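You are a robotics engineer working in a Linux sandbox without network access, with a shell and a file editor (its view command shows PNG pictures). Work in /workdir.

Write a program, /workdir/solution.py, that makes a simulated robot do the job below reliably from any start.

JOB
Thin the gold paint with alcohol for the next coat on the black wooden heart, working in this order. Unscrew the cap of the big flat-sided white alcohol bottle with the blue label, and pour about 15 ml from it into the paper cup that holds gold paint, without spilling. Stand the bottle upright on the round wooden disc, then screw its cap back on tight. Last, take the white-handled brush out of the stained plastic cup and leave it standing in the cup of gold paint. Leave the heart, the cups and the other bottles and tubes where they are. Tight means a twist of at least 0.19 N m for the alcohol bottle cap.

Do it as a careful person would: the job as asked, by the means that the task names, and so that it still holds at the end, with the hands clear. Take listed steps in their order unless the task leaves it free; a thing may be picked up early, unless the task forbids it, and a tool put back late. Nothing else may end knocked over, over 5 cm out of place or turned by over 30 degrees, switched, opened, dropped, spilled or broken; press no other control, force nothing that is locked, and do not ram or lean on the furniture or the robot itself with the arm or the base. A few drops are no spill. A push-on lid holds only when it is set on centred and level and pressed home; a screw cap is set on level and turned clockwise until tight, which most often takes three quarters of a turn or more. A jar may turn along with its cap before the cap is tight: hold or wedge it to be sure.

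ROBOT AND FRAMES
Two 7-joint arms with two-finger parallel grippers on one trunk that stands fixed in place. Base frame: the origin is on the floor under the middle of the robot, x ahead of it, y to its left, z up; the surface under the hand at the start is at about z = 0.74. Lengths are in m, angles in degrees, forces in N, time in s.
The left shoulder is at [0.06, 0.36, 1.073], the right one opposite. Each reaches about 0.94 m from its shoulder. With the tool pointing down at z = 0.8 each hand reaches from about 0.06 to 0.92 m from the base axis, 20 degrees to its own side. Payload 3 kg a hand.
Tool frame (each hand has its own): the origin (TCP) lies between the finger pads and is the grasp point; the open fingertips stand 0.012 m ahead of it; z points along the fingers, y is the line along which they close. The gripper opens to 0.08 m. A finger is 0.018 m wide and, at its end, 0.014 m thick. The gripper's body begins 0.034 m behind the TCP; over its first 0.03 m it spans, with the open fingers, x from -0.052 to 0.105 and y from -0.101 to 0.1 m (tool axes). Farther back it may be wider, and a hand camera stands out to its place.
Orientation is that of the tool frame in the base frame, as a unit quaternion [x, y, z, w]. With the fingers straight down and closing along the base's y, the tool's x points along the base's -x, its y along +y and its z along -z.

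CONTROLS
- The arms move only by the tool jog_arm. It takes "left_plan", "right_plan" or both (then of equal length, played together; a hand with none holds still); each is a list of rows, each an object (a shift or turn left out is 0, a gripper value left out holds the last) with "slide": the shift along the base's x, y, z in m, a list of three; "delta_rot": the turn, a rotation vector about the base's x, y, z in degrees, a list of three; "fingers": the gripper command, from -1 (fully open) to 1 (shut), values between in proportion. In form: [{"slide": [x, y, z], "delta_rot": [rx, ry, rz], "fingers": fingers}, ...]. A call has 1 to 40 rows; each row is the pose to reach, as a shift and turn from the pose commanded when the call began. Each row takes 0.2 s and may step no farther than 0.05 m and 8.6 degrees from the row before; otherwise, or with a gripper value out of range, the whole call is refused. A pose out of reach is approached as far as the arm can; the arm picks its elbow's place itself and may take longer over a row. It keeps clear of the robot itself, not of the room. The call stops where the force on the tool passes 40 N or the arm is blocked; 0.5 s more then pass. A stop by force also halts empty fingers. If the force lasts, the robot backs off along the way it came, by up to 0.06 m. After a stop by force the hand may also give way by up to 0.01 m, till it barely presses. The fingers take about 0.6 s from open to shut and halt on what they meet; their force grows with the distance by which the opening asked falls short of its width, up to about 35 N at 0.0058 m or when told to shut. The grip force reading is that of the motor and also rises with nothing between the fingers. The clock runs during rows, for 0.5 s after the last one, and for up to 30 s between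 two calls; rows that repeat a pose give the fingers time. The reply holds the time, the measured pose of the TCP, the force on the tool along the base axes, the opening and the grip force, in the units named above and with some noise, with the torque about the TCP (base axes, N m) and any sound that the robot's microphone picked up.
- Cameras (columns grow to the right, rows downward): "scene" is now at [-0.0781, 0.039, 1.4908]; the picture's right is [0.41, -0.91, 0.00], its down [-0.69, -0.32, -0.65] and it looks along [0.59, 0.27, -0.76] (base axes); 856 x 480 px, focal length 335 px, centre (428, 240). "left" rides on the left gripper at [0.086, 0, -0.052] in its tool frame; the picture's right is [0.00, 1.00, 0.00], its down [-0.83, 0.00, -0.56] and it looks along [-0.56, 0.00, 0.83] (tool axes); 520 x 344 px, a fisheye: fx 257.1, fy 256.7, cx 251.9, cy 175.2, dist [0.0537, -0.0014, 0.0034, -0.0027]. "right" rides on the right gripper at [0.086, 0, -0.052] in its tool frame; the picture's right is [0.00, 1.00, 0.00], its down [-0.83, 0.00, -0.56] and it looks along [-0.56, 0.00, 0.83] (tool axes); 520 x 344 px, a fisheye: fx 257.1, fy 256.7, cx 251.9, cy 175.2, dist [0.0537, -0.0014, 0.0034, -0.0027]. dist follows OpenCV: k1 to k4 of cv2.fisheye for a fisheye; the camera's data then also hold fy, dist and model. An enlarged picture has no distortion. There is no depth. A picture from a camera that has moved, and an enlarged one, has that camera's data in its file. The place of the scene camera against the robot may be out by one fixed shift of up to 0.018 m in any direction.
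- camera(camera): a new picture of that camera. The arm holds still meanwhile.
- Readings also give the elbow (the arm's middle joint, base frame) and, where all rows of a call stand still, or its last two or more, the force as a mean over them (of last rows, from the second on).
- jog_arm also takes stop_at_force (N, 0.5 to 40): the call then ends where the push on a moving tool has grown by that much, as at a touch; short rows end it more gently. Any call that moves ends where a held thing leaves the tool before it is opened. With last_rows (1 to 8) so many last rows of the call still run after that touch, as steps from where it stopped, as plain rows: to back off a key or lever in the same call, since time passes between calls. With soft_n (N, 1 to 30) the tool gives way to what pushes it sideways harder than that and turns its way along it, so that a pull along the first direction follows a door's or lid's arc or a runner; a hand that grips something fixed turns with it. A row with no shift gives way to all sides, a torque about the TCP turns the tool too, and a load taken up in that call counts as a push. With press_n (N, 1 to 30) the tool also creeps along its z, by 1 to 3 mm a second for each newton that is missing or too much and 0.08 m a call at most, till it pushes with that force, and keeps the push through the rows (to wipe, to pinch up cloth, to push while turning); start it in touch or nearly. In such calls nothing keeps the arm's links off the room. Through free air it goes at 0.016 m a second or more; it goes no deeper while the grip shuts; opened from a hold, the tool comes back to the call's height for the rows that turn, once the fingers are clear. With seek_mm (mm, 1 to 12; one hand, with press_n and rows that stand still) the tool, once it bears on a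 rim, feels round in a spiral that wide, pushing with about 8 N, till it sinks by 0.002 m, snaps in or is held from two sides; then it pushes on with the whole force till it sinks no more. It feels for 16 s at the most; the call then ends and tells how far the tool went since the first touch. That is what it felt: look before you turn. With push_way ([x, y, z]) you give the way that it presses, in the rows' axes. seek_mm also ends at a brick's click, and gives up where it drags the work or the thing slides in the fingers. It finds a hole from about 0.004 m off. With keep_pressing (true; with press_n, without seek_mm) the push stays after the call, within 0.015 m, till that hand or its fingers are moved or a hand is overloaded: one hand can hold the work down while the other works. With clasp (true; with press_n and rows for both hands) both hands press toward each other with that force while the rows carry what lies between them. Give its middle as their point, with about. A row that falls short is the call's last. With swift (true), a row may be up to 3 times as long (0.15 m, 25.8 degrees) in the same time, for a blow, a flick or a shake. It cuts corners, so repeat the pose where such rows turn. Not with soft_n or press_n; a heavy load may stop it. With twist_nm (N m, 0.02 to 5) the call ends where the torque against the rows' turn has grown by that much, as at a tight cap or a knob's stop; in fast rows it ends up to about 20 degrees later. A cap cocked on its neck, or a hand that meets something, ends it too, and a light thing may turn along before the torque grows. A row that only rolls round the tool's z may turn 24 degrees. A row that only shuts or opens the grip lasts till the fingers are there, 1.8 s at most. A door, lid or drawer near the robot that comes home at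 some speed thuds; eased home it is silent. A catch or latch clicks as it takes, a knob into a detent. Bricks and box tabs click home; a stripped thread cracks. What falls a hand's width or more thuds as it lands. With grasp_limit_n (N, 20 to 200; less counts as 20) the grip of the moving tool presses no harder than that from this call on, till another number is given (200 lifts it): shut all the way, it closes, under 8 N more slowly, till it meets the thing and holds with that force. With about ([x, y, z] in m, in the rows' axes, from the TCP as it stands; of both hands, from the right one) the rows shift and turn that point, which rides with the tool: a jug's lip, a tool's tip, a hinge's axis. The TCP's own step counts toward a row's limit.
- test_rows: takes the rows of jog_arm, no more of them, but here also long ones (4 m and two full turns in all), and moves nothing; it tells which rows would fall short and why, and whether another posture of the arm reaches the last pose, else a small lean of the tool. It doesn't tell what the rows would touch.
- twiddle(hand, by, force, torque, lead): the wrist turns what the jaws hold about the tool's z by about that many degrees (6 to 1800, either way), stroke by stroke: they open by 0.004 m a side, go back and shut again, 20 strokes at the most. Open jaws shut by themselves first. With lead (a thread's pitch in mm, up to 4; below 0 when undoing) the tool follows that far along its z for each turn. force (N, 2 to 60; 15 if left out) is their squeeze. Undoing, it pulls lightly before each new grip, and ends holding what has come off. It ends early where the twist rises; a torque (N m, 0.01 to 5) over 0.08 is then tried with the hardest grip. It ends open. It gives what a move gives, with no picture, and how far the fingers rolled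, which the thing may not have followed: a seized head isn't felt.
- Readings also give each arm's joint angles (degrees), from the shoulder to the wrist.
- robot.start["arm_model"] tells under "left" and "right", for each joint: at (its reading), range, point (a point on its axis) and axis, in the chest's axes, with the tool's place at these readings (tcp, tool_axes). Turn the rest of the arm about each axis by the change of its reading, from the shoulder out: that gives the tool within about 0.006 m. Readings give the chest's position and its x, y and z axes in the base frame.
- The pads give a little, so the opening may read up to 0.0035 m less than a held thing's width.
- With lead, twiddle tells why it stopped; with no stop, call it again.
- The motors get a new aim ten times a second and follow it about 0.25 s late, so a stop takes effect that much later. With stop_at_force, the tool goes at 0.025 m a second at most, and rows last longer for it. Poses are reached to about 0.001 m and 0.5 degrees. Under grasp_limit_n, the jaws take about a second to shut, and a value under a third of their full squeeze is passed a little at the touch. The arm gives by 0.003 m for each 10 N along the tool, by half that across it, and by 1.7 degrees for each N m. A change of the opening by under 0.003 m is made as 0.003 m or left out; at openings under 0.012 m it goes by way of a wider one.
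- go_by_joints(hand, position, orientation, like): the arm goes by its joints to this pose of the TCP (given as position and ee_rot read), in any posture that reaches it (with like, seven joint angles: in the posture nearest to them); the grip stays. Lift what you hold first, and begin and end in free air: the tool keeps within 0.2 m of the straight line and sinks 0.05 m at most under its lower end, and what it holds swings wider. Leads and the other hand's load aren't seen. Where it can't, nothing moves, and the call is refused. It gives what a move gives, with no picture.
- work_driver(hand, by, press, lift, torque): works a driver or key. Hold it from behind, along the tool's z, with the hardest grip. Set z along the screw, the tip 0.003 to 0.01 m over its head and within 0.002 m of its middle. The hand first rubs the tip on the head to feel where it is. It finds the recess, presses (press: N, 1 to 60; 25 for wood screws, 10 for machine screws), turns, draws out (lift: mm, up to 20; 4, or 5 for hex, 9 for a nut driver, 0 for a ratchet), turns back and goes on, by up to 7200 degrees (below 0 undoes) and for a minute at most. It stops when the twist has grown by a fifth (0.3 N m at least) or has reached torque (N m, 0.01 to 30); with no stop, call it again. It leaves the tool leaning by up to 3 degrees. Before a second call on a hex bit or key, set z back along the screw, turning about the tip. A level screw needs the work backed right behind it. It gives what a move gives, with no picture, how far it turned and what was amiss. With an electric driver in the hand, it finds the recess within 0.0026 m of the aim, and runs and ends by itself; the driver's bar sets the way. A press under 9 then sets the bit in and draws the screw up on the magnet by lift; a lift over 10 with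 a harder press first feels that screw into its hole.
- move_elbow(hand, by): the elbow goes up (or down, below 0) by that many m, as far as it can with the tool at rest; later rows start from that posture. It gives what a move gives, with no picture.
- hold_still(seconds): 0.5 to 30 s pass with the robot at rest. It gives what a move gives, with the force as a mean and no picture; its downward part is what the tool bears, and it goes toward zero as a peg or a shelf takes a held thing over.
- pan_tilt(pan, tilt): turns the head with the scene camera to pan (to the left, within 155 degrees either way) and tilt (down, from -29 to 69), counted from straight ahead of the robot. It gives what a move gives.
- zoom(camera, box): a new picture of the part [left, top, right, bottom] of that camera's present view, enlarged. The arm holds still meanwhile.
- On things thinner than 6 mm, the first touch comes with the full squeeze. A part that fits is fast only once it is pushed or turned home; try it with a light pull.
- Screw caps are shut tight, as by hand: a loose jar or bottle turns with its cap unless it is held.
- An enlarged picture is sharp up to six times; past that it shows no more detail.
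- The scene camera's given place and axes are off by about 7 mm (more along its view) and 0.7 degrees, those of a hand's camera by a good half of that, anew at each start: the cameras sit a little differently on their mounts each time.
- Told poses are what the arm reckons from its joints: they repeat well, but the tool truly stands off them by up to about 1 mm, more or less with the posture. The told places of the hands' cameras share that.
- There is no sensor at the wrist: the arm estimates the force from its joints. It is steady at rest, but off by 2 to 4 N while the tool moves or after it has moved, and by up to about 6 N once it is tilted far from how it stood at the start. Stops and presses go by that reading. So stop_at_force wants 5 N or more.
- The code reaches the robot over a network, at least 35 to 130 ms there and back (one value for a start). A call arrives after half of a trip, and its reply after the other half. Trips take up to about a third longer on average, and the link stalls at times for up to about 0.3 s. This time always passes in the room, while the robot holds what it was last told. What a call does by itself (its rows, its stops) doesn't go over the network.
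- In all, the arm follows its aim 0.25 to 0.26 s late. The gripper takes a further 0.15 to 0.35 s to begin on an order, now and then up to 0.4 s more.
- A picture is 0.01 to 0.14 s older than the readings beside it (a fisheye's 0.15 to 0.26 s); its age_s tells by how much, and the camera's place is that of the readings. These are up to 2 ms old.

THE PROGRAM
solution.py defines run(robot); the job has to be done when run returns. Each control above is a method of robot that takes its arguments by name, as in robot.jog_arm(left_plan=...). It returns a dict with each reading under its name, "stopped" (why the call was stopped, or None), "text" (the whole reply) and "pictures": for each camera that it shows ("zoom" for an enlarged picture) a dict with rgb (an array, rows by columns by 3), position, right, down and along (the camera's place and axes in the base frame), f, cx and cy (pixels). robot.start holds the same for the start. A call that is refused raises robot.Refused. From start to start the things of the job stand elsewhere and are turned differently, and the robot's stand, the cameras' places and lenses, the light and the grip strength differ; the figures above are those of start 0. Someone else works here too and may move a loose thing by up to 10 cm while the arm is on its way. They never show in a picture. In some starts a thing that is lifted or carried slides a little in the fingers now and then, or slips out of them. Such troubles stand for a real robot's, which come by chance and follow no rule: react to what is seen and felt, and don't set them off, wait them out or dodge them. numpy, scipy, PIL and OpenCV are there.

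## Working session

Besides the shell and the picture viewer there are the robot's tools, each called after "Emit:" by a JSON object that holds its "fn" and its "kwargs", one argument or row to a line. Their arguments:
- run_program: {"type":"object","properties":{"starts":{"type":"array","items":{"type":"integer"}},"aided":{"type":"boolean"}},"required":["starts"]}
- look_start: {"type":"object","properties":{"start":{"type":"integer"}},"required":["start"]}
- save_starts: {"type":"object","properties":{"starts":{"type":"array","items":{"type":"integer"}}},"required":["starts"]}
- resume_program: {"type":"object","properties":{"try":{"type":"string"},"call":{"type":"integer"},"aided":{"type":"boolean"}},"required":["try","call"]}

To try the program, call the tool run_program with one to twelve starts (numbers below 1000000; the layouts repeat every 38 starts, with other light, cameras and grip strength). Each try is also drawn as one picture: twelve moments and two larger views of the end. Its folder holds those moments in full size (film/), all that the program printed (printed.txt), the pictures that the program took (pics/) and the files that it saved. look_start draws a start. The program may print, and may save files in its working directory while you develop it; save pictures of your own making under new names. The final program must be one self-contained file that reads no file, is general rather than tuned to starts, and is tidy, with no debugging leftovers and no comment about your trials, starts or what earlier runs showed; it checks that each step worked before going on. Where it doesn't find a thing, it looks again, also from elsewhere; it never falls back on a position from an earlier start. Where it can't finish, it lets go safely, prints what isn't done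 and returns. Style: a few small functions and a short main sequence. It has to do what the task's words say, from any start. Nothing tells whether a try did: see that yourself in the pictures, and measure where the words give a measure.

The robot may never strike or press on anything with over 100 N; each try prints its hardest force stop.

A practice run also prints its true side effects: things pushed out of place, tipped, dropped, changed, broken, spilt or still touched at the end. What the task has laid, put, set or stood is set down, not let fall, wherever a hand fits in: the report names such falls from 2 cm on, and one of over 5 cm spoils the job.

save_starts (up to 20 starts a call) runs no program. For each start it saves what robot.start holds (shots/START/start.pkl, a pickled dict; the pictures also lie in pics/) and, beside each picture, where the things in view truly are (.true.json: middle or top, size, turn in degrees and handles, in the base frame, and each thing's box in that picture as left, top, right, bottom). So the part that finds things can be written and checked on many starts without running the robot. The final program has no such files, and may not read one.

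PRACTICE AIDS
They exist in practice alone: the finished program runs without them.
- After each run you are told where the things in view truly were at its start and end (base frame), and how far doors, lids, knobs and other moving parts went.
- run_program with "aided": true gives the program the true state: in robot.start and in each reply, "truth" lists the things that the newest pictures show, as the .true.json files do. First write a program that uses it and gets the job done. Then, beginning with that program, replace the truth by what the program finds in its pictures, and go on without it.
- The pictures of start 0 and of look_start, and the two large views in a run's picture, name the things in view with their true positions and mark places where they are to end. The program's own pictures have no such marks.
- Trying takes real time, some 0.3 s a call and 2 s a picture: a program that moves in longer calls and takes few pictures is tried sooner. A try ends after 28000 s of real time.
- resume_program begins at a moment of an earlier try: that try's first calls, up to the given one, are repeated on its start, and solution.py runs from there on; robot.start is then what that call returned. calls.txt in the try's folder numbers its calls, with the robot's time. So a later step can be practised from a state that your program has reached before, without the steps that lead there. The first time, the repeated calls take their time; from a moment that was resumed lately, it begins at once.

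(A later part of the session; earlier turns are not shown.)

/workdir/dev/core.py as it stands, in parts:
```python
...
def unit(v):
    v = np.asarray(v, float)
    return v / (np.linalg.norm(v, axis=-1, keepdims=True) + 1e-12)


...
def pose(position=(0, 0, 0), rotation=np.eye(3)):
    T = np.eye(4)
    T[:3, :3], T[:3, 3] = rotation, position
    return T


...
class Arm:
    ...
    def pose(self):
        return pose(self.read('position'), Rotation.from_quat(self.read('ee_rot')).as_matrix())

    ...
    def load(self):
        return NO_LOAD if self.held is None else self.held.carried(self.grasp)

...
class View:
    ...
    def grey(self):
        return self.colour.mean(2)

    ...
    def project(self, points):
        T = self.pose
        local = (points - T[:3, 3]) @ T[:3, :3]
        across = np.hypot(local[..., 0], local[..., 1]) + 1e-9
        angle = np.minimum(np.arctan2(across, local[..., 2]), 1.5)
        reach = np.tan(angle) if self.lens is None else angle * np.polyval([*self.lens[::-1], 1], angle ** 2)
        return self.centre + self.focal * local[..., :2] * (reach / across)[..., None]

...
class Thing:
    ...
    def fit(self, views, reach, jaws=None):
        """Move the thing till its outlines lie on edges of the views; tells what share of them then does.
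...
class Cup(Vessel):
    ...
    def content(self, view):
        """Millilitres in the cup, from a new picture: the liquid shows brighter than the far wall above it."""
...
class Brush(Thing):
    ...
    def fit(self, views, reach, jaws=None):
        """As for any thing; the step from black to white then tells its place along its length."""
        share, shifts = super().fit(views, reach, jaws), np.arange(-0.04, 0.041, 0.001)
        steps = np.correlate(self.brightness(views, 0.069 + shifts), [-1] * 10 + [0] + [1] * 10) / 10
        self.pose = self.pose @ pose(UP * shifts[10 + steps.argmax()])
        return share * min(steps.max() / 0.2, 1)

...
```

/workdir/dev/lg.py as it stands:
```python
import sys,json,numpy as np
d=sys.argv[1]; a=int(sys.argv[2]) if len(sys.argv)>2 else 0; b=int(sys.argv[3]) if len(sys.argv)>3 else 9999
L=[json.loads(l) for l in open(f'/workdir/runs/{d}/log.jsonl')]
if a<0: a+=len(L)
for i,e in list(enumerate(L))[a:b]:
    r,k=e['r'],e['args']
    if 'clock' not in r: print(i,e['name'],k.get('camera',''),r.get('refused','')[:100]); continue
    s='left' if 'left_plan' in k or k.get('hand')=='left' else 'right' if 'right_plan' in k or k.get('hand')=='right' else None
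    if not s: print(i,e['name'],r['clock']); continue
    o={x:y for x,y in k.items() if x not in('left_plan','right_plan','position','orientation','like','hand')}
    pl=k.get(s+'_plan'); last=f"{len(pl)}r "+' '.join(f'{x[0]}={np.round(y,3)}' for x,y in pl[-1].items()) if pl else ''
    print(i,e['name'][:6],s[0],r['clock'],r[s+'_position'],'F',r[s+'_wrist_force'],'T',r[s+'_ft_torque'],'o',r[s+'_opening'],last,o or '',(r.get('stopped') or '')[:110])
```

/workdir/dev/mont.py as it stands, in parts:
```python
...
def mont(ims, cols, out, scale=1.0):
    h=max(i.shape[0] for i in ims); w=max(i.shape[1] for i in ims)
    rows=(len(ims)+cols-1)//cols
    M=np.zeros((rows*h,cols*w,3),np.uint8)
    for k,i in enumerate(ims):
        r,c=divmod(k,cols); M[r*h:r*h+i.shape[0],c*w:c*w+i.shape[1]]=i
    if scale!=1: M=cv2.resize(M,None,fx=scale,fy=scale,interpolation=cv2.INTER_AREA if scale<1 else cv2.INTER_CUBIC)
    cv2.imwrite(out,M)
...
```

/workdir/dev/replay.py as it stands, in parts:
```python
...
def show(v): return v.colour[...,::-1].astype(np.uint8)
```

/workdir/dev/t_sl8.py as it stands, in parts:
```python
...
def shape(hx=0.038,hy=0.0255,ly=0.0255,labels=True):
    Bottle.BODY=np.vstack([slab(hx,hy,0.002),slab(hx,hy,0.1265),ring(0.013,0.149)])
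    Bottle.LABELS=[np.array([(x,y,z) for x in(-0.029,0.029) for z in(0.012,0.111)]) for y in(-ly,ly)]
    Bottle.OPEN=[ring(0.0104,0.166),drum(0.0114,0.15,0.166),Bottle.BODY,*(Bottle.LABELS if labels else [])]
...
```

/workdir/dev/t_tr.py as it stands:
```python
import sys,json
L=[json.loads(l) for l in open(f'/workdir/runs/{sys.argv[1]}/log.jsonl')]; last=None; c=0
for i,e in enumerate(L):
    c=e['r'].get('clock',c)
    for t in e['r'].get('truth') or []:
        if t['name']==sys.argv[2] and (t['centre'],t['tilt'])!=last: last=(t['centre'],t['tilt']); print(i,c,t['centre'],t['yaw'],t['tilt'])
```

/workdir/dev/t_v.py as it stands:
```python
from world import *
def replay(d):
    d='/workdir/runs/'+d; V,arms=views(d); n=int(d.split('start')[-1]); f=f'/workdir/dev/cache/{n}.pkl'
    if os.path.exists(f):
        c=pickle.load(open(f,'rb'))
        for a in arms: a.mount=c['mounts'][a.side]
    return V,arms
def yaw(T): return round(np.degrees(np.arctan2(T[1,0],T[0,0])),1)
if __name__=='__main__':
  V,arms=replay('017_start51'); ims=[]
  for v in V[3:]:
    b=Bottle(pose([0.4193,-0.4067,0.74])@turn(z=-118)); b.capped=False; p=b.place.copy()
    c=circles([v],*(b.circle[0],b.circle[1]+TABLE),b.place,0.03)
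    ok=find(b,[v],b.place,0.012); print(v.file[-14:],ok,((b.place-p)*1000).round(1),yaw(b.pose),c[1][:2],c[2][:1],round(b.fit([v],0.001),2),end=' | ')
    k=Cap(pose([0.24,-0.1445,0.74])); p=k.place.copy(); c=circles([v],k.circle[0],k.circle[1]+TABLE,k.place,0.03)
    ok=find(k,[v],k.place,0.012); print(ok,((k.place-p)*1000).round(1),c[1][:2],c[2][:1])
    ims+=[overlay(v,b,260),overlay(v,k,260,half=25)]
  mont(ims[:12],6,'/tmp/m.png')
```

Emit:
{"fn": "run_program", "kwargs": {
  "starts": [45,48,49,52,53,54],
  "aided": true
}}

```text
start 45: the program ran to its end; ended at 1244 s after 709 calls; force stops 0; side effects: none; picture: runs/035_start45/film.png
truly, at the start (base frame, m): alcohol bottle middle [0.964, 0.301, 0.823], turned -77.0 degrees; gold paint cup middle [0.54, 0.312, 0.768], turned 160.0 degrees; round blank middle [0.375, -0.102, 0.743], turned 68.0 degrees; art brush middle [0.822, 0.233, 0.814], turned 179.0 degrees; gold paint flip lid middle [0.532, -0.054, 0.836], turned to -0.0 degrees (shut 0.0, open 150.0); pearl paint flip lid middle [0.557, 0.002, 0.836], turned to -0.0 degrees (shut 0.0, open 150.0); gold paint cap middle [0.532, -0.054, 0.824], turned -1.0 degrees; pearl paint cap middle [0.557, 0.002, 0.824], turned -5.0 degrees; gold paint bottle middle [0.532, -0.054, 0.784], turned -1.0 degrees; pearl paint bottle middle [0.557, 0.002, 0.784], turned -5.0 degrees; red paint tube middle [0.624, 0.26, 0.83], turned 173.0 degrees; texture paste tube middle [0.68, 0.289, 0.837], turned 169.0 degrees; red stir stick middle [0.577, 0.146, 0.791], turned -20.0 degrees; tote lid middle [0.525, 0.745, 0.886], turned -90.0 degrees; portion cup middle [0.694, -0.071, 0.766], turned 161.0 degrees; red paint cup middle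 [0.586, 0.161, 0.768], turned -6.0 degrees
truly, at the end (base frame, m): alcohol bottle middle [0.376, -0.102, 0.829], turned -47.0 degrees; gold paint cup middle [0.54, 0.312, 0.768], turned 160.0 degrees; round blank middle [0.375, -0.102, 0.743], turned 68.0 degrees; art brush middle [0.542, 0.283, 0.812], turned 130.0 degrees; tote lid middle [0.525, 0.745, 0.886], turned -90.0 degrees
truly, parts that move: gold paint flip lid turns from 0 (shut) to 150 (open) degrees: -0 at the start, -0 to -0 on the way, -0 at the end; pearl paint flip lid turns from 0 (shut) to 150 (open) degrees: -0 at the start, -0 to -0 on the way, -0 at the end; alcohol sprayer trigger turns from 0 (shut) to 20 (open) degrees: -0 at the start, -0 to -0 on the way, -0 at the end; medium pump slides from 0 (shut) to 13 (open) mm: -0 at the start, -0 to -0 on the way, -0 at the end; heat tool switch turns from 9 (shut) to -9 (open) degrees: 9 at the start, 9 to 9 on the way, 9 at the end; box lid turns from 0 (shut) to 170 (open) degrees: -0 at the start, -0 to -0 on the way, -0 at the end
[1 t=249] [2 t=501] dose right [340.  35.] 68.2:-1.9/0.0 [-1.9, -1.9, -1.9, -1.9] 69.3:-1.9/0.0 70.9:-1.9/0.0 72.2:-2.2/0.0 73.5:-1.9/0.0 74.9:-1.9/0.0 76.3:-1.9/0.0 77.7:-2.2/0.0 78.8:-1.9/0.0 80.0:-1.6/0.0 81.4:-1.9/0.0 82.6:2.9/2.1 [2.5, 2.5, 2.9, 2.2] 83.1:4.8/4.8 [4.8, 5.1, 4.8, 4.8] 83.7:9.2/8.7 [9.2, 9.2, 9.2, 8.5] 84.1:13.3/12.9 [13.7, 13.7, 13.3, 13.3] 83.6:18.3/17.3 [18.0, 18.3, 18.0, 18.0] paint 12.7 h 0.062 final [18.0, 18.0] [3 t=902] [4 t=987] pecks 1 off(tool) [ 0.1  0.3 -0. ] z 4.4 screwed 452 two [5 t=1183] The job is done.

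start 48: the program ran to its end; ended at 1323 s after 758 calls; force stops 0; side effects: none; picture: runs/035_start48/film.png
truly, at the start (base frame, m): alcohol bottle middle [0.906, -0.068, 0.823], turned -148.0 degrees; gold paint cup middle [0.479, -0.064, 0.768], turned 23.0 degrees; round blank middle [0.25, -0.166, 0.743], turned 59.0 degrees; art brush middle [0.822, 0.083, 0.814], turned 179.0 degrees; gold paint flip lid middle [0.532, -0.204, 0.836], turned to -0.0 degrees (shut 0.0, open 150.0); gold paint cap middle [0.532, -0.204, 0.824], turned -1.0 degrees; pearl paint flip lid middle [0.557, -0.148, 0.836], turned to -0.0 degrees (shut 0.0, open 150.0); pearl paint cap middle [0.557, -0.148, 0.824], turned -5.0 degrees; texture paste tube middle [0.68, 0.139, 0.837], turned 169.0 degrees; red paint tube middle [0.623, 0.11, 0.83], turned 173.0 degrees; gold paint bottle middle [0.532, -0.204, 0.784], turned -1.0 degrees; pearl paint bottle middle [0.557, -0.148, 0.784], turned -5.0 degrees; portion cup middle [0.691, -0.349, 0.766], turned 157.0 degrees; portion cup middle [0.694, -0.22, 0.766], turned 161.0 degrees; painted heart middle [0.747, -0.307, 0.795], turned -90.0 degrees; tube cap middle [0.623, 0.11, 0.751], turned 173.0 degrees
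truly, at the end (base frame, m): alcohol bottle middle [0.251, -0.168, 0.829], turned -167.0 degrees; gold paint cup middle [0.479, -0.064, 0.768], turned 23.0 degrees; round blank middle [0.25, -0.166, 0.743], turned 59.0 degrees; art brush middle [0.462, -0.087, 0.812], turned 102.0 degrees; tote lid middle [0.525, 0.595, 0.886], turned -90.0 degrees
truly, parts that move: gold paint flip lid turns from 0 (shut) to 150 (open) degrees: -0 at the start, -0 to -0 on the way, -0 at the end; pearl paint flip lid turns from 0 (shut) to 150 (open) degrees: -0 at the start, -0 to -0 on the way, -0 at the end; alcohol sprayer trigger turns from 0 (shut) to 20 (open) degrees: -0 at the start, -0 to -0 on the way, -0 at the end; medium pump slides from 0 (shut) to 13 (open) mm: -0 at the start, -0 to -0 on the way, -0 at the end
[1 t=249] [2 t=508] dose left [260.   0.] 79.8:1.3/0.3 80.6:1.9/2.2 [2.2, 1.9, 1.9, 2.6] 81.4:8.9/7.9 [8.6, 8.6, 8.6, 7.6] 81.7:12.7/12.0 [12.7, 13.1, 13.1, 12.7] 81.6:15.6/15.2 [15.2, 15.2, 15.2, 15.2] paint 14.0 h 0.044 final [15.2, 15.6] [3 t=804] slid alcoh 5 t=826 err 4>1 tilt -0; [4 t=866] slid cap 4 t=922 err 2>3 tilt 4; < close_bottle set_cap_on set_cap_on t=922> Trouble: the cap has slid in the fingers.
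< close_bottle steady over_cap travel t=1007> Trouble: the left arm finds no clear way.
pecks 3 off(tool) [-0.8  0.2  0. ] z 3.0 screwed 446 two [5 t=1262] The job is done.

start 49: the program ran to its end; ended at 566 s after 376 calls; force stops 0; side effects: alcohol bottle tipped; picture: runs/035_start49/film.png
truly, at the start (base frame, m): alcohol bottle middle [0.819, 0.005, 0.823], turned 124.0 degrees; gold paint cup middle [0.485, 0.066, 0.768], turned -128.0 degrees; round blank middle [0.292, -0.032, 0.743], turned -76.0 degrees; art brush middle [0.872, 0.133, 0.814], turned 179.0 degrees; gold paint flip lid middle [0.582, -0.154, 0.836], turned to -0.0 degrees (shut 0.0, open 150.0); gold paint cap middle [0.582, -0.154, 0.824], turned -1.0 degrees; pearl paint flip lid middle [0.607, -0.098, 0.836], turned to -0.0 degrees (shut 0.0, open 150.0); pearl paint cap middle [0.607, -0.098, 0.824], turned -5.0 degrees; gold paint bottle middle [0.582, -0.154, 0.784], turned -1.0 degrees; texture paste tube middle [0.73, 0.189, 0.837], turned 169.0 degrees; red paint tube middle [0.673, 0.16, 0.83], turned 173.0 degrees; pearl paint bottle middle [0.607, -0.098, 0.784], turned -5.0 degrees; tote lid middle [0.575, 0.645, 0.886], turned -90.0 degrees; red stir stick middle [0.627, 0.046, 0.791], turned -20.0 degrees; tube cap middle [0.673, 0.16, 0.751], turned 173.0 degrees; alcohol bottle cap middle [0.819, 0.005, 0.902], turned 124.0 degrees
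truly, at the end (base frame, m): alcohol bottle middle [0.946, -0.045, 0.765], turned 45.0 degrees; gold paint cup middle [0.485, 0.066, 0.768], turned -128.0 degrees; round blank middle [0.292, -0.032, 0.743], turned -76.0 degrees; art brush middle [0.872, 0.133, 0.814], turned 179.0 degrees; tote lid middle [0.575, 0.645, 0.886], turned -90.0 degrees
truly, parts that move: gold paint flip lid turns from 0 (shut) to 150 (open) degrees: -0 at the start, -0 to -0 on the way, -0 at the end; pearl paint flip lid turns from 0 (shut) to 150 (open) degrees: -0 at the start, -0 to -0 on the way, -0 at the end; alcohol sprayer trigger turns from 0 (shut) to 20 (open) degrees: -0 at the start, -0 to -0 on the way, -0 at the end; medium pump slides from 0 (shut) to 13 (open) mm: -0 at the start, -0 to -0 on the way, -0 at the end; heat tool switch turns from 9 (shut) to -9 (open) degrees: 9 at the start, 9 to 9 on the way, 9 at the end
[1 t=229]   stopped: jog_arm stopped in row 7 (left hand): the held thing left the tool; the commanded pose is now the measured one
< open_bottle fetch lift t=276> Trouble: the left hand is stopped as it lifts.
Trouble: the alcohol bottle is nowhere to be seen.
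< open_bottle fetch approach travel t=526> Trouble: the right arm finds no clear way.
< open_bottle fetch approach travel t=562> Trouble: the right arm finds no clear way.
Not done: unscrew the cap; pour 15 ml into the gold paint; stand the bottle on the disc; screw the cap on; stand the brush in the gold paint

start 52: the program ran to its end; ended at 1208 s after 710 calls; force stops 0; side effects: none; picture: runs/035_start52/film.png
truly, at the start (base frame, m): alcohol bottle middle [0.821, -0.009, 0.823], turned 15.0 degrees; gold paint cup middle [0.561, 0.223, 0.768], turned -133.0 degrees; round blank middle [0.451, 0.162, 0.743], turned 65.0 degrees; art brush middle [0.872, 0.133, 0.814], turned 179.0 degrees; gold paint flip lid middle [0.582, -0.154, 0.836], turned to -0.0 degrees (shut 0.0, open 150.0); gold paint cap middle [0.582, -0.154, 0.824], turned -1.0 degrees; pearl paint flip lid middle [0.607, -0.098, 0.836], turned to -0.0 degrees (shut 0.0, open 150.0); pearl paint cap middle [0.607, -0.098, 0.824], turned -5.0 degrees; gold paint bottle middle [0.582, -0.154, 0.784], turned -1.0 degrees; tote lid middle [0.575, 0.645, 0.886], turned -90.0 degrees; red paint tube middle [0.673, 0.16, 0.83], turned 173.0 degrees; texture paste tube middle [0.73, 0.189, 0.837], turned 169.0 degrees; pearl paint bottle middle [0.607, -0.098, 0.784], turned -5.0 degrees; tube cap middle [0.673, 0.16, 0.751], turned 173.0 degrees; alcohol bottle cap middle [0.821, -0.009, 0.902], turned 15.0 degrees; red stir stick middle [0.627, 0.046, 0.791], turned -20.0 degrees
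truly, at the end (base frame, m): alcohol bottle middle [0.455, 0.16, 0.829], turned -92.0 degrees; gold paint cup middle [0.561, 0.223, 0.768], turned -133.0 degrees; round blank middle [0.452, 0.162, 0.743], turned 65.0 degrees; art brush middle [0.576, 0.247, 0.812], turned -142.0 degrees; tote lid middle [0.575, 0.645, 0.886], turned -90.0 degrees
truly, parts that move: gold paint flip lid turns from 0 (shut) to 150 (open) degrees: -0 at the start, -0 to -0 on the way, -0 at the end; pearl paint flip lid turns from 0 (shut) to 150 (open) degrees: -0 at the start, -0 to -0 on the way, -0 at the end; alcohol sprayer trigger turns from 0 (shut) to 20 (open) degrees: -0 at the start, -0 to -0 on the way, -0 at the end; medium pump slides from 0 (shut) to 13 (open) mm: -0 at the start, -0 to -0 on the way, -0 at the end
[1 t=225] [2 t=468]   REFUSED go_by_joints it found no way there; nothing moved
  REFUSED go_by_joints it found no way there; nothing moved
  REFUSED go_by_joints it found no way there; nothing moved
  REFUSED go_by_joints it found no way there; nothing moved
  REFUSED go_by_joints it found no way there; nothing moved
  REFUSED go_by_joints it found no way there; nothing moved
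dose right [10. 60.] 86.7:2.5/2.0 [2.5, 2.8, 2.5, 2.5] 87.2:7.7/6.7 [7.7, 7.7, 7.4, 7.4] 87.5:13.2/12.2 [13.2, 13.2, 13.2, 13.2] slid alcoh 8 t=809 err 3>2 tilt 0; 84.7:13.2/12.6 [13.2, 13.2, 13.2, 13.2] 85.5:13.2/12.9 [13.2, 13.2, 13.5, 13.2] 86.6:15.3/14.5 [15.3, 15.3, 15.3, 15.3] paint 11.5 h 0.03 final [15.6, 16.0] [3 t=913] [4 t=958] pecks 1 off(tool) [-0.5  0.3  0. ] z 4.1 screwed 458 two [5 t=1151] slid brush 8 t=1186 err 1>2 tilt 4; The job is done.

start 53: the program ran to its end; ended at 1135 s after 644 calls; force stops 0; side effects: none; picture: runs/035_start53/film.png
truly, at the start (base frame, m): alcohol bottle middle [0.914, 0.07, 0.823], turned 148.0 degrees; gold paint cup middle [0.787, 0.017, 0.768], turned -4.0 degrees; round blank middle [0.27, -0.056, 0.743], turned -87.0 degrees; art brush middle [0.822, 0.133, 0.814], turned 179.0 degrees; gold paint flip lid middle [0.532, -0.154, 0.836], turned to -0.0 degrees (shut 0.0, open 150.0); gold paint cap middle [0.532, -0.154, 0.824], turned -1.0 degrees; pearl paint flip lid middle [0.557, -0.098, 0.836], turned to -0.0 degrees (shut 0.0, open 150.0); pearl paint cap middle [0.557, -0.098, 0.824], turned -5.0 degrees; red paint tube middle [0.623, 0.16, 0.83], turned 173.0 degrees; texture paste tube middle [0.68, 0.189, 0.837], turned 169.0 degrees; gold paint bottle middle [0.532, -0.154, 0.784], turned -1.0 degrees; pearl paint bottle middle [0.557, -0.098, 0.784], turned -5.0 degrees; tube cap middle [0.623, 0.16, 0.751], turned 173.0 degrees; red stir stick middle [0.577, 0.046, 0.791], turned -20.0 degrees; tube cap middle [0.68, 0.189, 0.754], turned 169.0 degrees; red paint cup middle [0.585, 0.061, 0.768], turned -6.0 degrees
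truly, at the end (base frame, m): alcohol bottle middle [0.267, -0.056, 0.829], turned -33.0 degrees; gold paint cup middle [0.788, 0.016, 0.768], turned -4.0 degrees; round blank middle [0.27, -0.056, 0.743], turned -87.0 degrees; art brush middle [0.764, 0.0, 0.812], turned 109.0 degrees; tote lid middle [0.525, 0.645, 0.886], turned -90.0 degrees
truly, parts that move: gold paint flip lid turns from 0 (shut) to 150 (open) degrees: -0 at the start, -0 to -0 on the way, -0 at the end; pearl paint flip lid turns from 0 (shut) to 150 (open) degrees: -0 at the start, -0 to -0 on the way, -0 at the end; alcohol sprayer trigger turns from 0 (shut) to 20 (open) degrees: -0 at the start, -0 to -0 on the way, -0 at the end; medium pump slides from 0 (shut) to 13 (open) mm: -0 at the start, -0 to -0 on the way, -0 at the end; box lid turns from 0 (shut) to 170 (open) degrees: -0 at the start, -0 to -0 on the way, -0 at the end
[1 t=223] [2 t=482] dose left [ 40. -35.] 84.3:2.9/2.5 [2.9, 2.9, 2.9, 1.3] 84.7:4.9/5.2 [4.9, 4.9, 4.9, 4.2] 85.2:6.9/7.7 [6.5, 6.5, 6.5, 6.2] 85.7:7.9/9.7 [7.9, 7.9, 7.9, 8.2] 86.2:15.6/14.7 [15.6, 15.6, 15.2, 14.9] paint 14.0 h 0.03 final [17.1, 17.1] [3 t=813] [4 t=902] pecks 1 off(tool) [-0.1 -0.2  0. ] z 3.2 screwed 450 two [5 t=1074] The job is done.

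start 54: the program ran to its end; ended at 1369 s after 786 calls; force stops 0; side effects: none; picture: runs/035_start54/film.png
truly, at the start (base frame, m): alcohol bottle middle [0.894, -0.021, 0.823], turned 76.0 degrees; gold paint cup middle [0.495, 0.041, 0.768], turned -67.0 degrees; round blank middle [0.386, -0.145, 0.743], turned 8.0 degrees; art brush middle [0.822, 0.133, 0.814], turned 179.0 degrees; gold paint flip lid middle [0.532, -0.154, 0.836], turned to -0.0 degrees (shut 0.0, open 150.0); gold paint cap middle [0.532, -0.154, 0.824], turned -1.0 degrees; texture paste tube middle [0.68, 0.189, 0.837], turned 169.0 degrees; pearl paint flip lid middle [0.557, -0.098, 0.836], turned to -0.0 degrees (shut 0.0, open 150.0); red paint tube middle [0.623, 0.16, 0.83], turned 173.0 degrees; pearl paint cap middle [0.557, -0.098, 0.824], turned -5.0 degrees; gold paint bottle middle [0.532, -0.154, 0.784], turned -1.0 degrees; pearl paint bottle middle [0.557, -0.098, 0.784], turned -5.0 degrees; portion cup middle [0.691, -0.299, 0.766], turned 157.0 degrees; tube cap middle [0.68, 0.189, 0.754], turned 169.0 degrees; portion cup middle [0.694, -0.171, 0.766], turned 161.0 degrees; tube cap middle [0.623, 0.16, 0.751], turned 173.0 degrees
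truly, at the end (base frame, m): alcohol bottle middle [0.387, -0.145, 0.829], turned -106.0 degrees; gold paint cup middle [0.495, 0.041, 0.768], turned -67.0 degrees; round blank middle [0.386, -0.147, 0.743], turned 8.0 degrees; art brush middle [0.51, 0.065, 0.812], turned -162.0 degrees; tote lid middle [0.525, 0.645, 0.886], turned -90.0 degrees
truly, parts that move: gold paint flip lid turns from 0 (shut) to 150 (open) degrees: -0 at the start, -0 to -0 on the way, -0 at the end; pearl paint flip lid turns from 0 (shut) to 150 (open) degrees: -0 at the start, -0 to -0 on the way, -0 at the end; alcohol sprayer trigger turns from 0 (shut) to 20 (open) degrees: -0 at the start, -0 to -0 on the way, -0 at the end; medium pump slides from 0 (shut) to 13 (open) mm: -0 at the start, -0 to -0 on the way, -0 at the end
[1 t=259]   stopped: jog_arm stopped in row 15 (left hand): the held thing left the tool; the commanded pose is now the measured one
[2 t=517] slid alcoh 16 t=569 err 16>1 tilt 0; dose left [260.   0.] 81.1:1.9/1.0 [1.6, 1.6, 1.9, 1.9] 81.7:3.8/4.0 [3.8, 3.5, 3.8, 4.2] 82.3:5.8/6.5 [6.1, 6.1, 6.1, 6.1] 82.9:10.5/10.4 [11.2, 10.5, 11.2, 10.5] 83.3:15.7/15.0 [15.4, 15.4, 15.4, 15.4] paint 12.4 h 0.033 final [15.0, 15.0] [3 t=843] [4 t=906] < close_bottle pick_cap grasp t=973> Trouble: the fingers miss the cap.
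< close_bottle pick_cap grasp t=1038> Trouble: the fingers miss the cap.
< close_bottle pick_cap grasp t=1071> Trouble: the fingers miss the cap.
pecks 1 off(tool) [-0.6  0.2  0. ] z 3.7 screwed 452 two [5 t=1314] The job is done.
```

```bash
cd /workdir; for n in 45 48 49 52 53 54; do cp runs/035_start$n/survey.pkl dev/cache/$n.pkl; done; python3 dev/t_tr.py 035_start49 'alcohol bottle' | head; python3 dev/lg.py 035_start49 0 | awk '$4>268 && $4<282' | cut -c1-220; echo; python3 dev/lg.py 035_start54 0 | grep -B4 -A8 "the held thing" | cut -c1-200;  python3 dev/lg.py 035_start54 0 | awk '$4>960 && $4<1120' | grep -B2 "f=1.0" | cut -c1-200; python3 dev/t_tr.py 035_start54 'alcohol bottle cap' | awk '$2>470 && $2<1125' | tail -22
```

```text
0 0.0 [0.819, 0.005, 0.823] 124.0 0
209 274.0 [0.819, 0.005, 0.838] 124.0 0
210 275.8 [0.85, -0.071, 0.82] 123.0 51
211 277.3 [0.946, -0.045, 0.765] 45.0 90
207 jog_ar l 271.5 [0.8181, 0.0046, 0.9095] F [0.7, 0.0, 0.5] T [0.1, -0.04, -0.05] o 0.0499 6r s=[ 0.    -0.001 -0.059] d=[-0.141 -0.241  1.432]  
208 jog_ar l 272.6 [0.8181, 0.0046, 0.9093] F [0.7, 0.0, 0.8] T [0.09, -0.03, -0.07] o 0.0281 1r f=1.0  
209 jog_ar l 274.0 [0.8182, 0.0047, 0.9244] F [0.8, -0.9, -2.2] T [0.22, 0.04, -0.11] o 0.0281 4r s=[0.    0.    0.015] d=[0. 0. 0.]  
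210 jog_ar l 275.8 [0.8176, 0.0042, 1.0265] F [1.0, -1.0, 0.0] T [0.25, 0.12, -0.1] o 0.0 12r s=[-0.    -0.     0.185] d=[-0.097 -0.103 -0.134]  stopped in row 7 (left hand): the held thing left the tool; the commanded p
212 jog_ar r 278.1 [0.3264, -0.5829, 1.2209] F [-1.6, -1.1, 2.0] T [0.26, -0.03, 0.05] o 0.0799 1r f=-1.0  
213 jog_ar l 279.4 [0.8177, 0.0041, 1.0263] F [0.8, -1.1, 0.7] T [0.19, 0.13, -0.12] o 0.025 1r f=0.375  
214 jog_ar l 281.2 [0.8007, 0.0076, 1.0921] F [1.7, -0.3, 0.5] T [0.16, 0.14, -0.16] o 0.025 6r s=[-0.017  0.003  0.066] d=[0. 0. 0.]  

312 go_by_ l 496.6 [0.4262, -0.2876, 0.979] F [-0.9, -1.6, -0.4] T [0.18, -0.24, 0.19] o 0.0276   
313 go_by_ l 498.8 [0.393, -0.0446, 0.8906] F [-1.1, -1.2, 0.2] T [0.04, -0.16, 0.03] o 0.0276   
314 go_by_ l 500.0 [0.3176, 0.0644, 0.8161] F [0.0, -2.2, 0.3] T [0.12, -0.02, 0.01] o 0.0276   
315 jog_ar l 501.2 [0.3185, 0.0636, 0.7966] F [-1.3, -1.1, 0.7] T [-0.08, -0.11, 0.14] o 0.0276 3r s=[ 0.   -0.   -0.02] d=[-0.106  0.08   0.146]  
316 jog_ar l 504.6 [0.3182, 0.0637, 0.7675] F [-1.1, -1.7, 1.6] T [0.13, -0.17, 0.04] o 0.0 28r s=[ 0.     0.    -0.055] d=[0. 0. 0.] {'stop_at_force': 6} stopped in row 15 (left hand): the held thing
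317 jog_ar l 506.4 [0.319, 0.063, 0.7606] F [-1.2, -0.8, 1.4] T [-0.03, -0.08, 0.01] o 0.0 13r s=[ 0.    -0.    -0.026] d=[0. 0. 0.] {'stop_at_force': 6} stopped in row 6 (left hand): the force on the
318 jog_ar l 507.6 [0.3189, 0.0641, 0.7591] F [-1.8, 0.2, 2.9] T [-0.11, -0.2, 0.02] o 0.0 10r s=[-0.001  0.001 -0.019] d=[ 0.327  0.068 -0.08 ] {'stop_at_force': 6} stopped in row 4 (left hand): the 
319 jog_ar l 509.1 [0.3187, 0.0642, 0.7592] F [-2.4, -1.1, 0.8] T [0.0, -0.13, -0.03] o 0.05 1r f=-0.25  
320 jog_ar l 510.9 [0.3242, 0.0419, 0.8217] F [-0.6, -0.2, -0.8] T [0.08, 0.07, -0.01] o 0.05 6r s=[ 0.006 -0.022  0.063] d=[0. 0. 0.]  
321 go_by_ l 513.7 [0.5085, 0.3001, 1.1205] F [-1.5, -1.0, 1.4] T [0.24, -0.17, 0.04] o 0.05   
322 go_by_ l 516.0 [0.3262, 0.5827, 1.2205] F [0.1, 0.1, 0.1] T [0.18, 0.0, 0.15] o 0.05   
323 hold_still 517.1
324 jog_ar l 546.7 [0.326, 0.5834, 1.2219] F [-0.1, -0.3, -0.3] T [0.22, -0.07, 0.02] o 0.0801 1r f=-1.0  
553 go_by_ r 968.0 [0.3523, -0.0004, 0.8134] F [0.0, 1.7, 0.1] T [-0.05, -0.13, 0.05] o 0.0497   
557 jog_ar r 971.6 [0.3453, 0.0041, 0.7531] F [1.0, 1.3, 0.9] T [-0.32, 0.08, -0.05] o 0.0497 8r s=[-0.006  0.004 -0.06 ] d=[ 0.057 -0.099  0.254]  
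558 jog_ar r 973.0 [0.3453, 0.0041, 0.7531] F [1.2, 1.0, 0.9] T [-0.29, 0.09, -0.06] o 0.0 1r f=1.0  
--
590 go_by_ r 1032.6 [0.3075, -0.0174, 0.813] F [1.5, 1.3, 0.5] T [-0.02, -0.13, -0.08] o 0.05   
594 jog_ar r 1036.5 [0.2967, -0.0166, 0.7533] F [0.1, 0.7, 0.6] T [0.01, -0.21, -0.06] o 0.05 9r s=[-0.01  0.   -0.06] d=[0.015 0.114 0.174]  
595 jog_ar r 1037.7 [0.2967, -0.0166, 0.7534] F [0.1, 0.7, 0.7] T [0.01, -0.2, -0.06] o 0.015 1r f=1.0  
--
609 go_by_ r 1065.5 [0.2972, -0.0165, 0.8137] F [1.3, 2.4, 0.9] T [-0.22, -0.02, 0.1] o 0.05   
613 jog_ar r 1069.4 [0.3047, -0.0267, 0.7528] F [-0.2, 2.1, 1.3] T [-0.36, -0.16, 0.09] o 0.05 9r s=[ 0.007 -0.01  -0.06 ] d=[-0.114  0.015  0.174]  
614 jog_ar r 1071.0 [0.3048, -0.0268, 0.7529] F [-0.2, 2.0, 1.3] T [-0.36, -0.16, 0.08] o 0.0143 1r f=1.0  
320 510.9 [0.342, -0.01, 0.754] -156.0 89
558 973.0 [0.309, -0.015, 0.755] 3.0 90
559 974.6 [0.306, -0.015, 0.755] 3.0 90
595 1037.7 [0.309, -0.021, 0.755] -17.0 91
597 1040.7 [0.311, -0.022, 0.755] -19.0 90
614 1071.0 [0.311, -0.028, 0.755] -141.0 87
615 1072.6 [0.311, -0.029, 0.755] -142.0 87
616 1073.8 [0.315, -0.017, 0.756] -94.0 84
617 1075.6 [0.315, -0.016, 0.827] -74.0 85
618 1076.9 [0.39, -0.004, 0.873] -30.0 88
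619 1078.0 [0.452, -0.016, 0.919] -28.0 91
620 1079.2 [0.555, -0.095, 1.024] -39.0 98
621 1081.7 [0.318, -0.596, 1.227] 151.0 85
622 1082.5 [0.319, -0.596, 1.226] 151.0 85
623 1092.6 [0.319, -0.601, 1.226] 153.0 85
624 1095.5 [0.53, -0.028, 0.981] -28.0 100
625 1096.7 [0.456, -0.003, 0.911] -25.0 93
626 1097.7 [0.369, -0.001, 0.849] -29.0 88
627 1098.6 [0.317, -0.011, 0.819] -39.0 85
631 1102.3 [0.351, -0.007, 0.835] -43.0 84
632 1103.6 [0.405, -0.021, 0.875] -48.0 85
633 1104.9 [0.416, -0.006, 0.747] -102.0 0
```

```bash
cd /workdir; cat > dev/t_late.py <<'E'
from t_v import *
ims=[]
for run in sys.argv[1:]:
    V,arms=replay(run); S={k:pickle.load(open(f'/workdir/runs/{run}/snap_{k}.pkl','rb')) for k in(2,3,5)}; cup=Cup(S[3]['things'][2]['pose']); out=[]; paint=S[3]['things'][2]['paint']; last=None
    for i,v in enumerate(V):
        c=v.state['clock']
        if v.lens is None and c>S[2]['state']['clock']:
            p=v.project((cup.place+cup.top)/2); slope=np.degrees(np.arcsin(unit(v.eye-cup.top)[2]))
            if np.linalg.norm(p-np.array(v.grey.shape[::-1])/2)<60 and (v.pose[:3,2]@unit(cup.top-v.eye))>0.9:
                v.enlarged=lambda *a,v=v:v
                if c<S[3]['state']['clock']: last=(v,cup.content(v))
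                elif c>S[5]['state']['clock'] and not out:
                    k=Cup(cup.pose.copy()); k.fit([V[i-1],v],0.003); out=[last,(v,k.content(v))]; print(run,'paint',round(paint,1),'last',round(last[1],1),'late',round(out[1][1],1),'slope',round(slope))
    for v,c in out:
        im=(255*(show(v)/255)**0.75).astype(np.uint8); im=cv2.resize(im[40:-40,40:-40],(230,230),interpolation=cv2.INTER_AREA); cv2.putText(im,f"{run[-3:]} {v.state['clock']:.0f} {c:.1f}",(5,20),0,0.6,(0,0,255),2); ims.append(im)
mont(ims,8,'/tmp/m.png')
E
/tmp/py t_late.py 035_start45 035_start48 035_start52 035_start53 035_start54 034_start60 034_start75 034_start40 034_start42 034_start44 034_start112 033_start77 033_start88 033_start103 032_start41 032_start47
```

```text
035_start45 paint 12.7 last 30.7 late 35.9 slope 31
035_start48 paint 14.0 last 29.6 late 28.9 slope 45
035_start52 paint 11.5 last 27.4 late 28.9 slope 46
035_start53 paint 14.0 last 31.0 late 30.3 slope 45
035_start54 paint 12.4 last 27.4 late 28.2 slope 45
034_start60 paint 11.8 last 27.1 late 28.2 slope 45
034_start75 paint 12.1 last 12.4 late 24.6 slope 60
034_start40 paint 11.8 last 11.8 late 27.8 slope 45
034_start42 paint 12.1 last 27.8 late 27.8 slope 45
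034_start44 paint 14.3 last 32.9 late 32.9 slope 46
034_start112 paint 12.7 last 26.4 late 6.9 slope 30
033_start77 paint 12.4 last 27.4 late 29.6 slope 45
033_start88 paint 12.1 last 19.2 late 31.4 slope 46
033_start103 paint 12.7 last 28.9 late 28.2 slope 45
032_start41 paint 12.1 last 27.1 late 27.4 slope 45
032_start47 paint 14.3 last 30.0 late 30.0 slope 45
```

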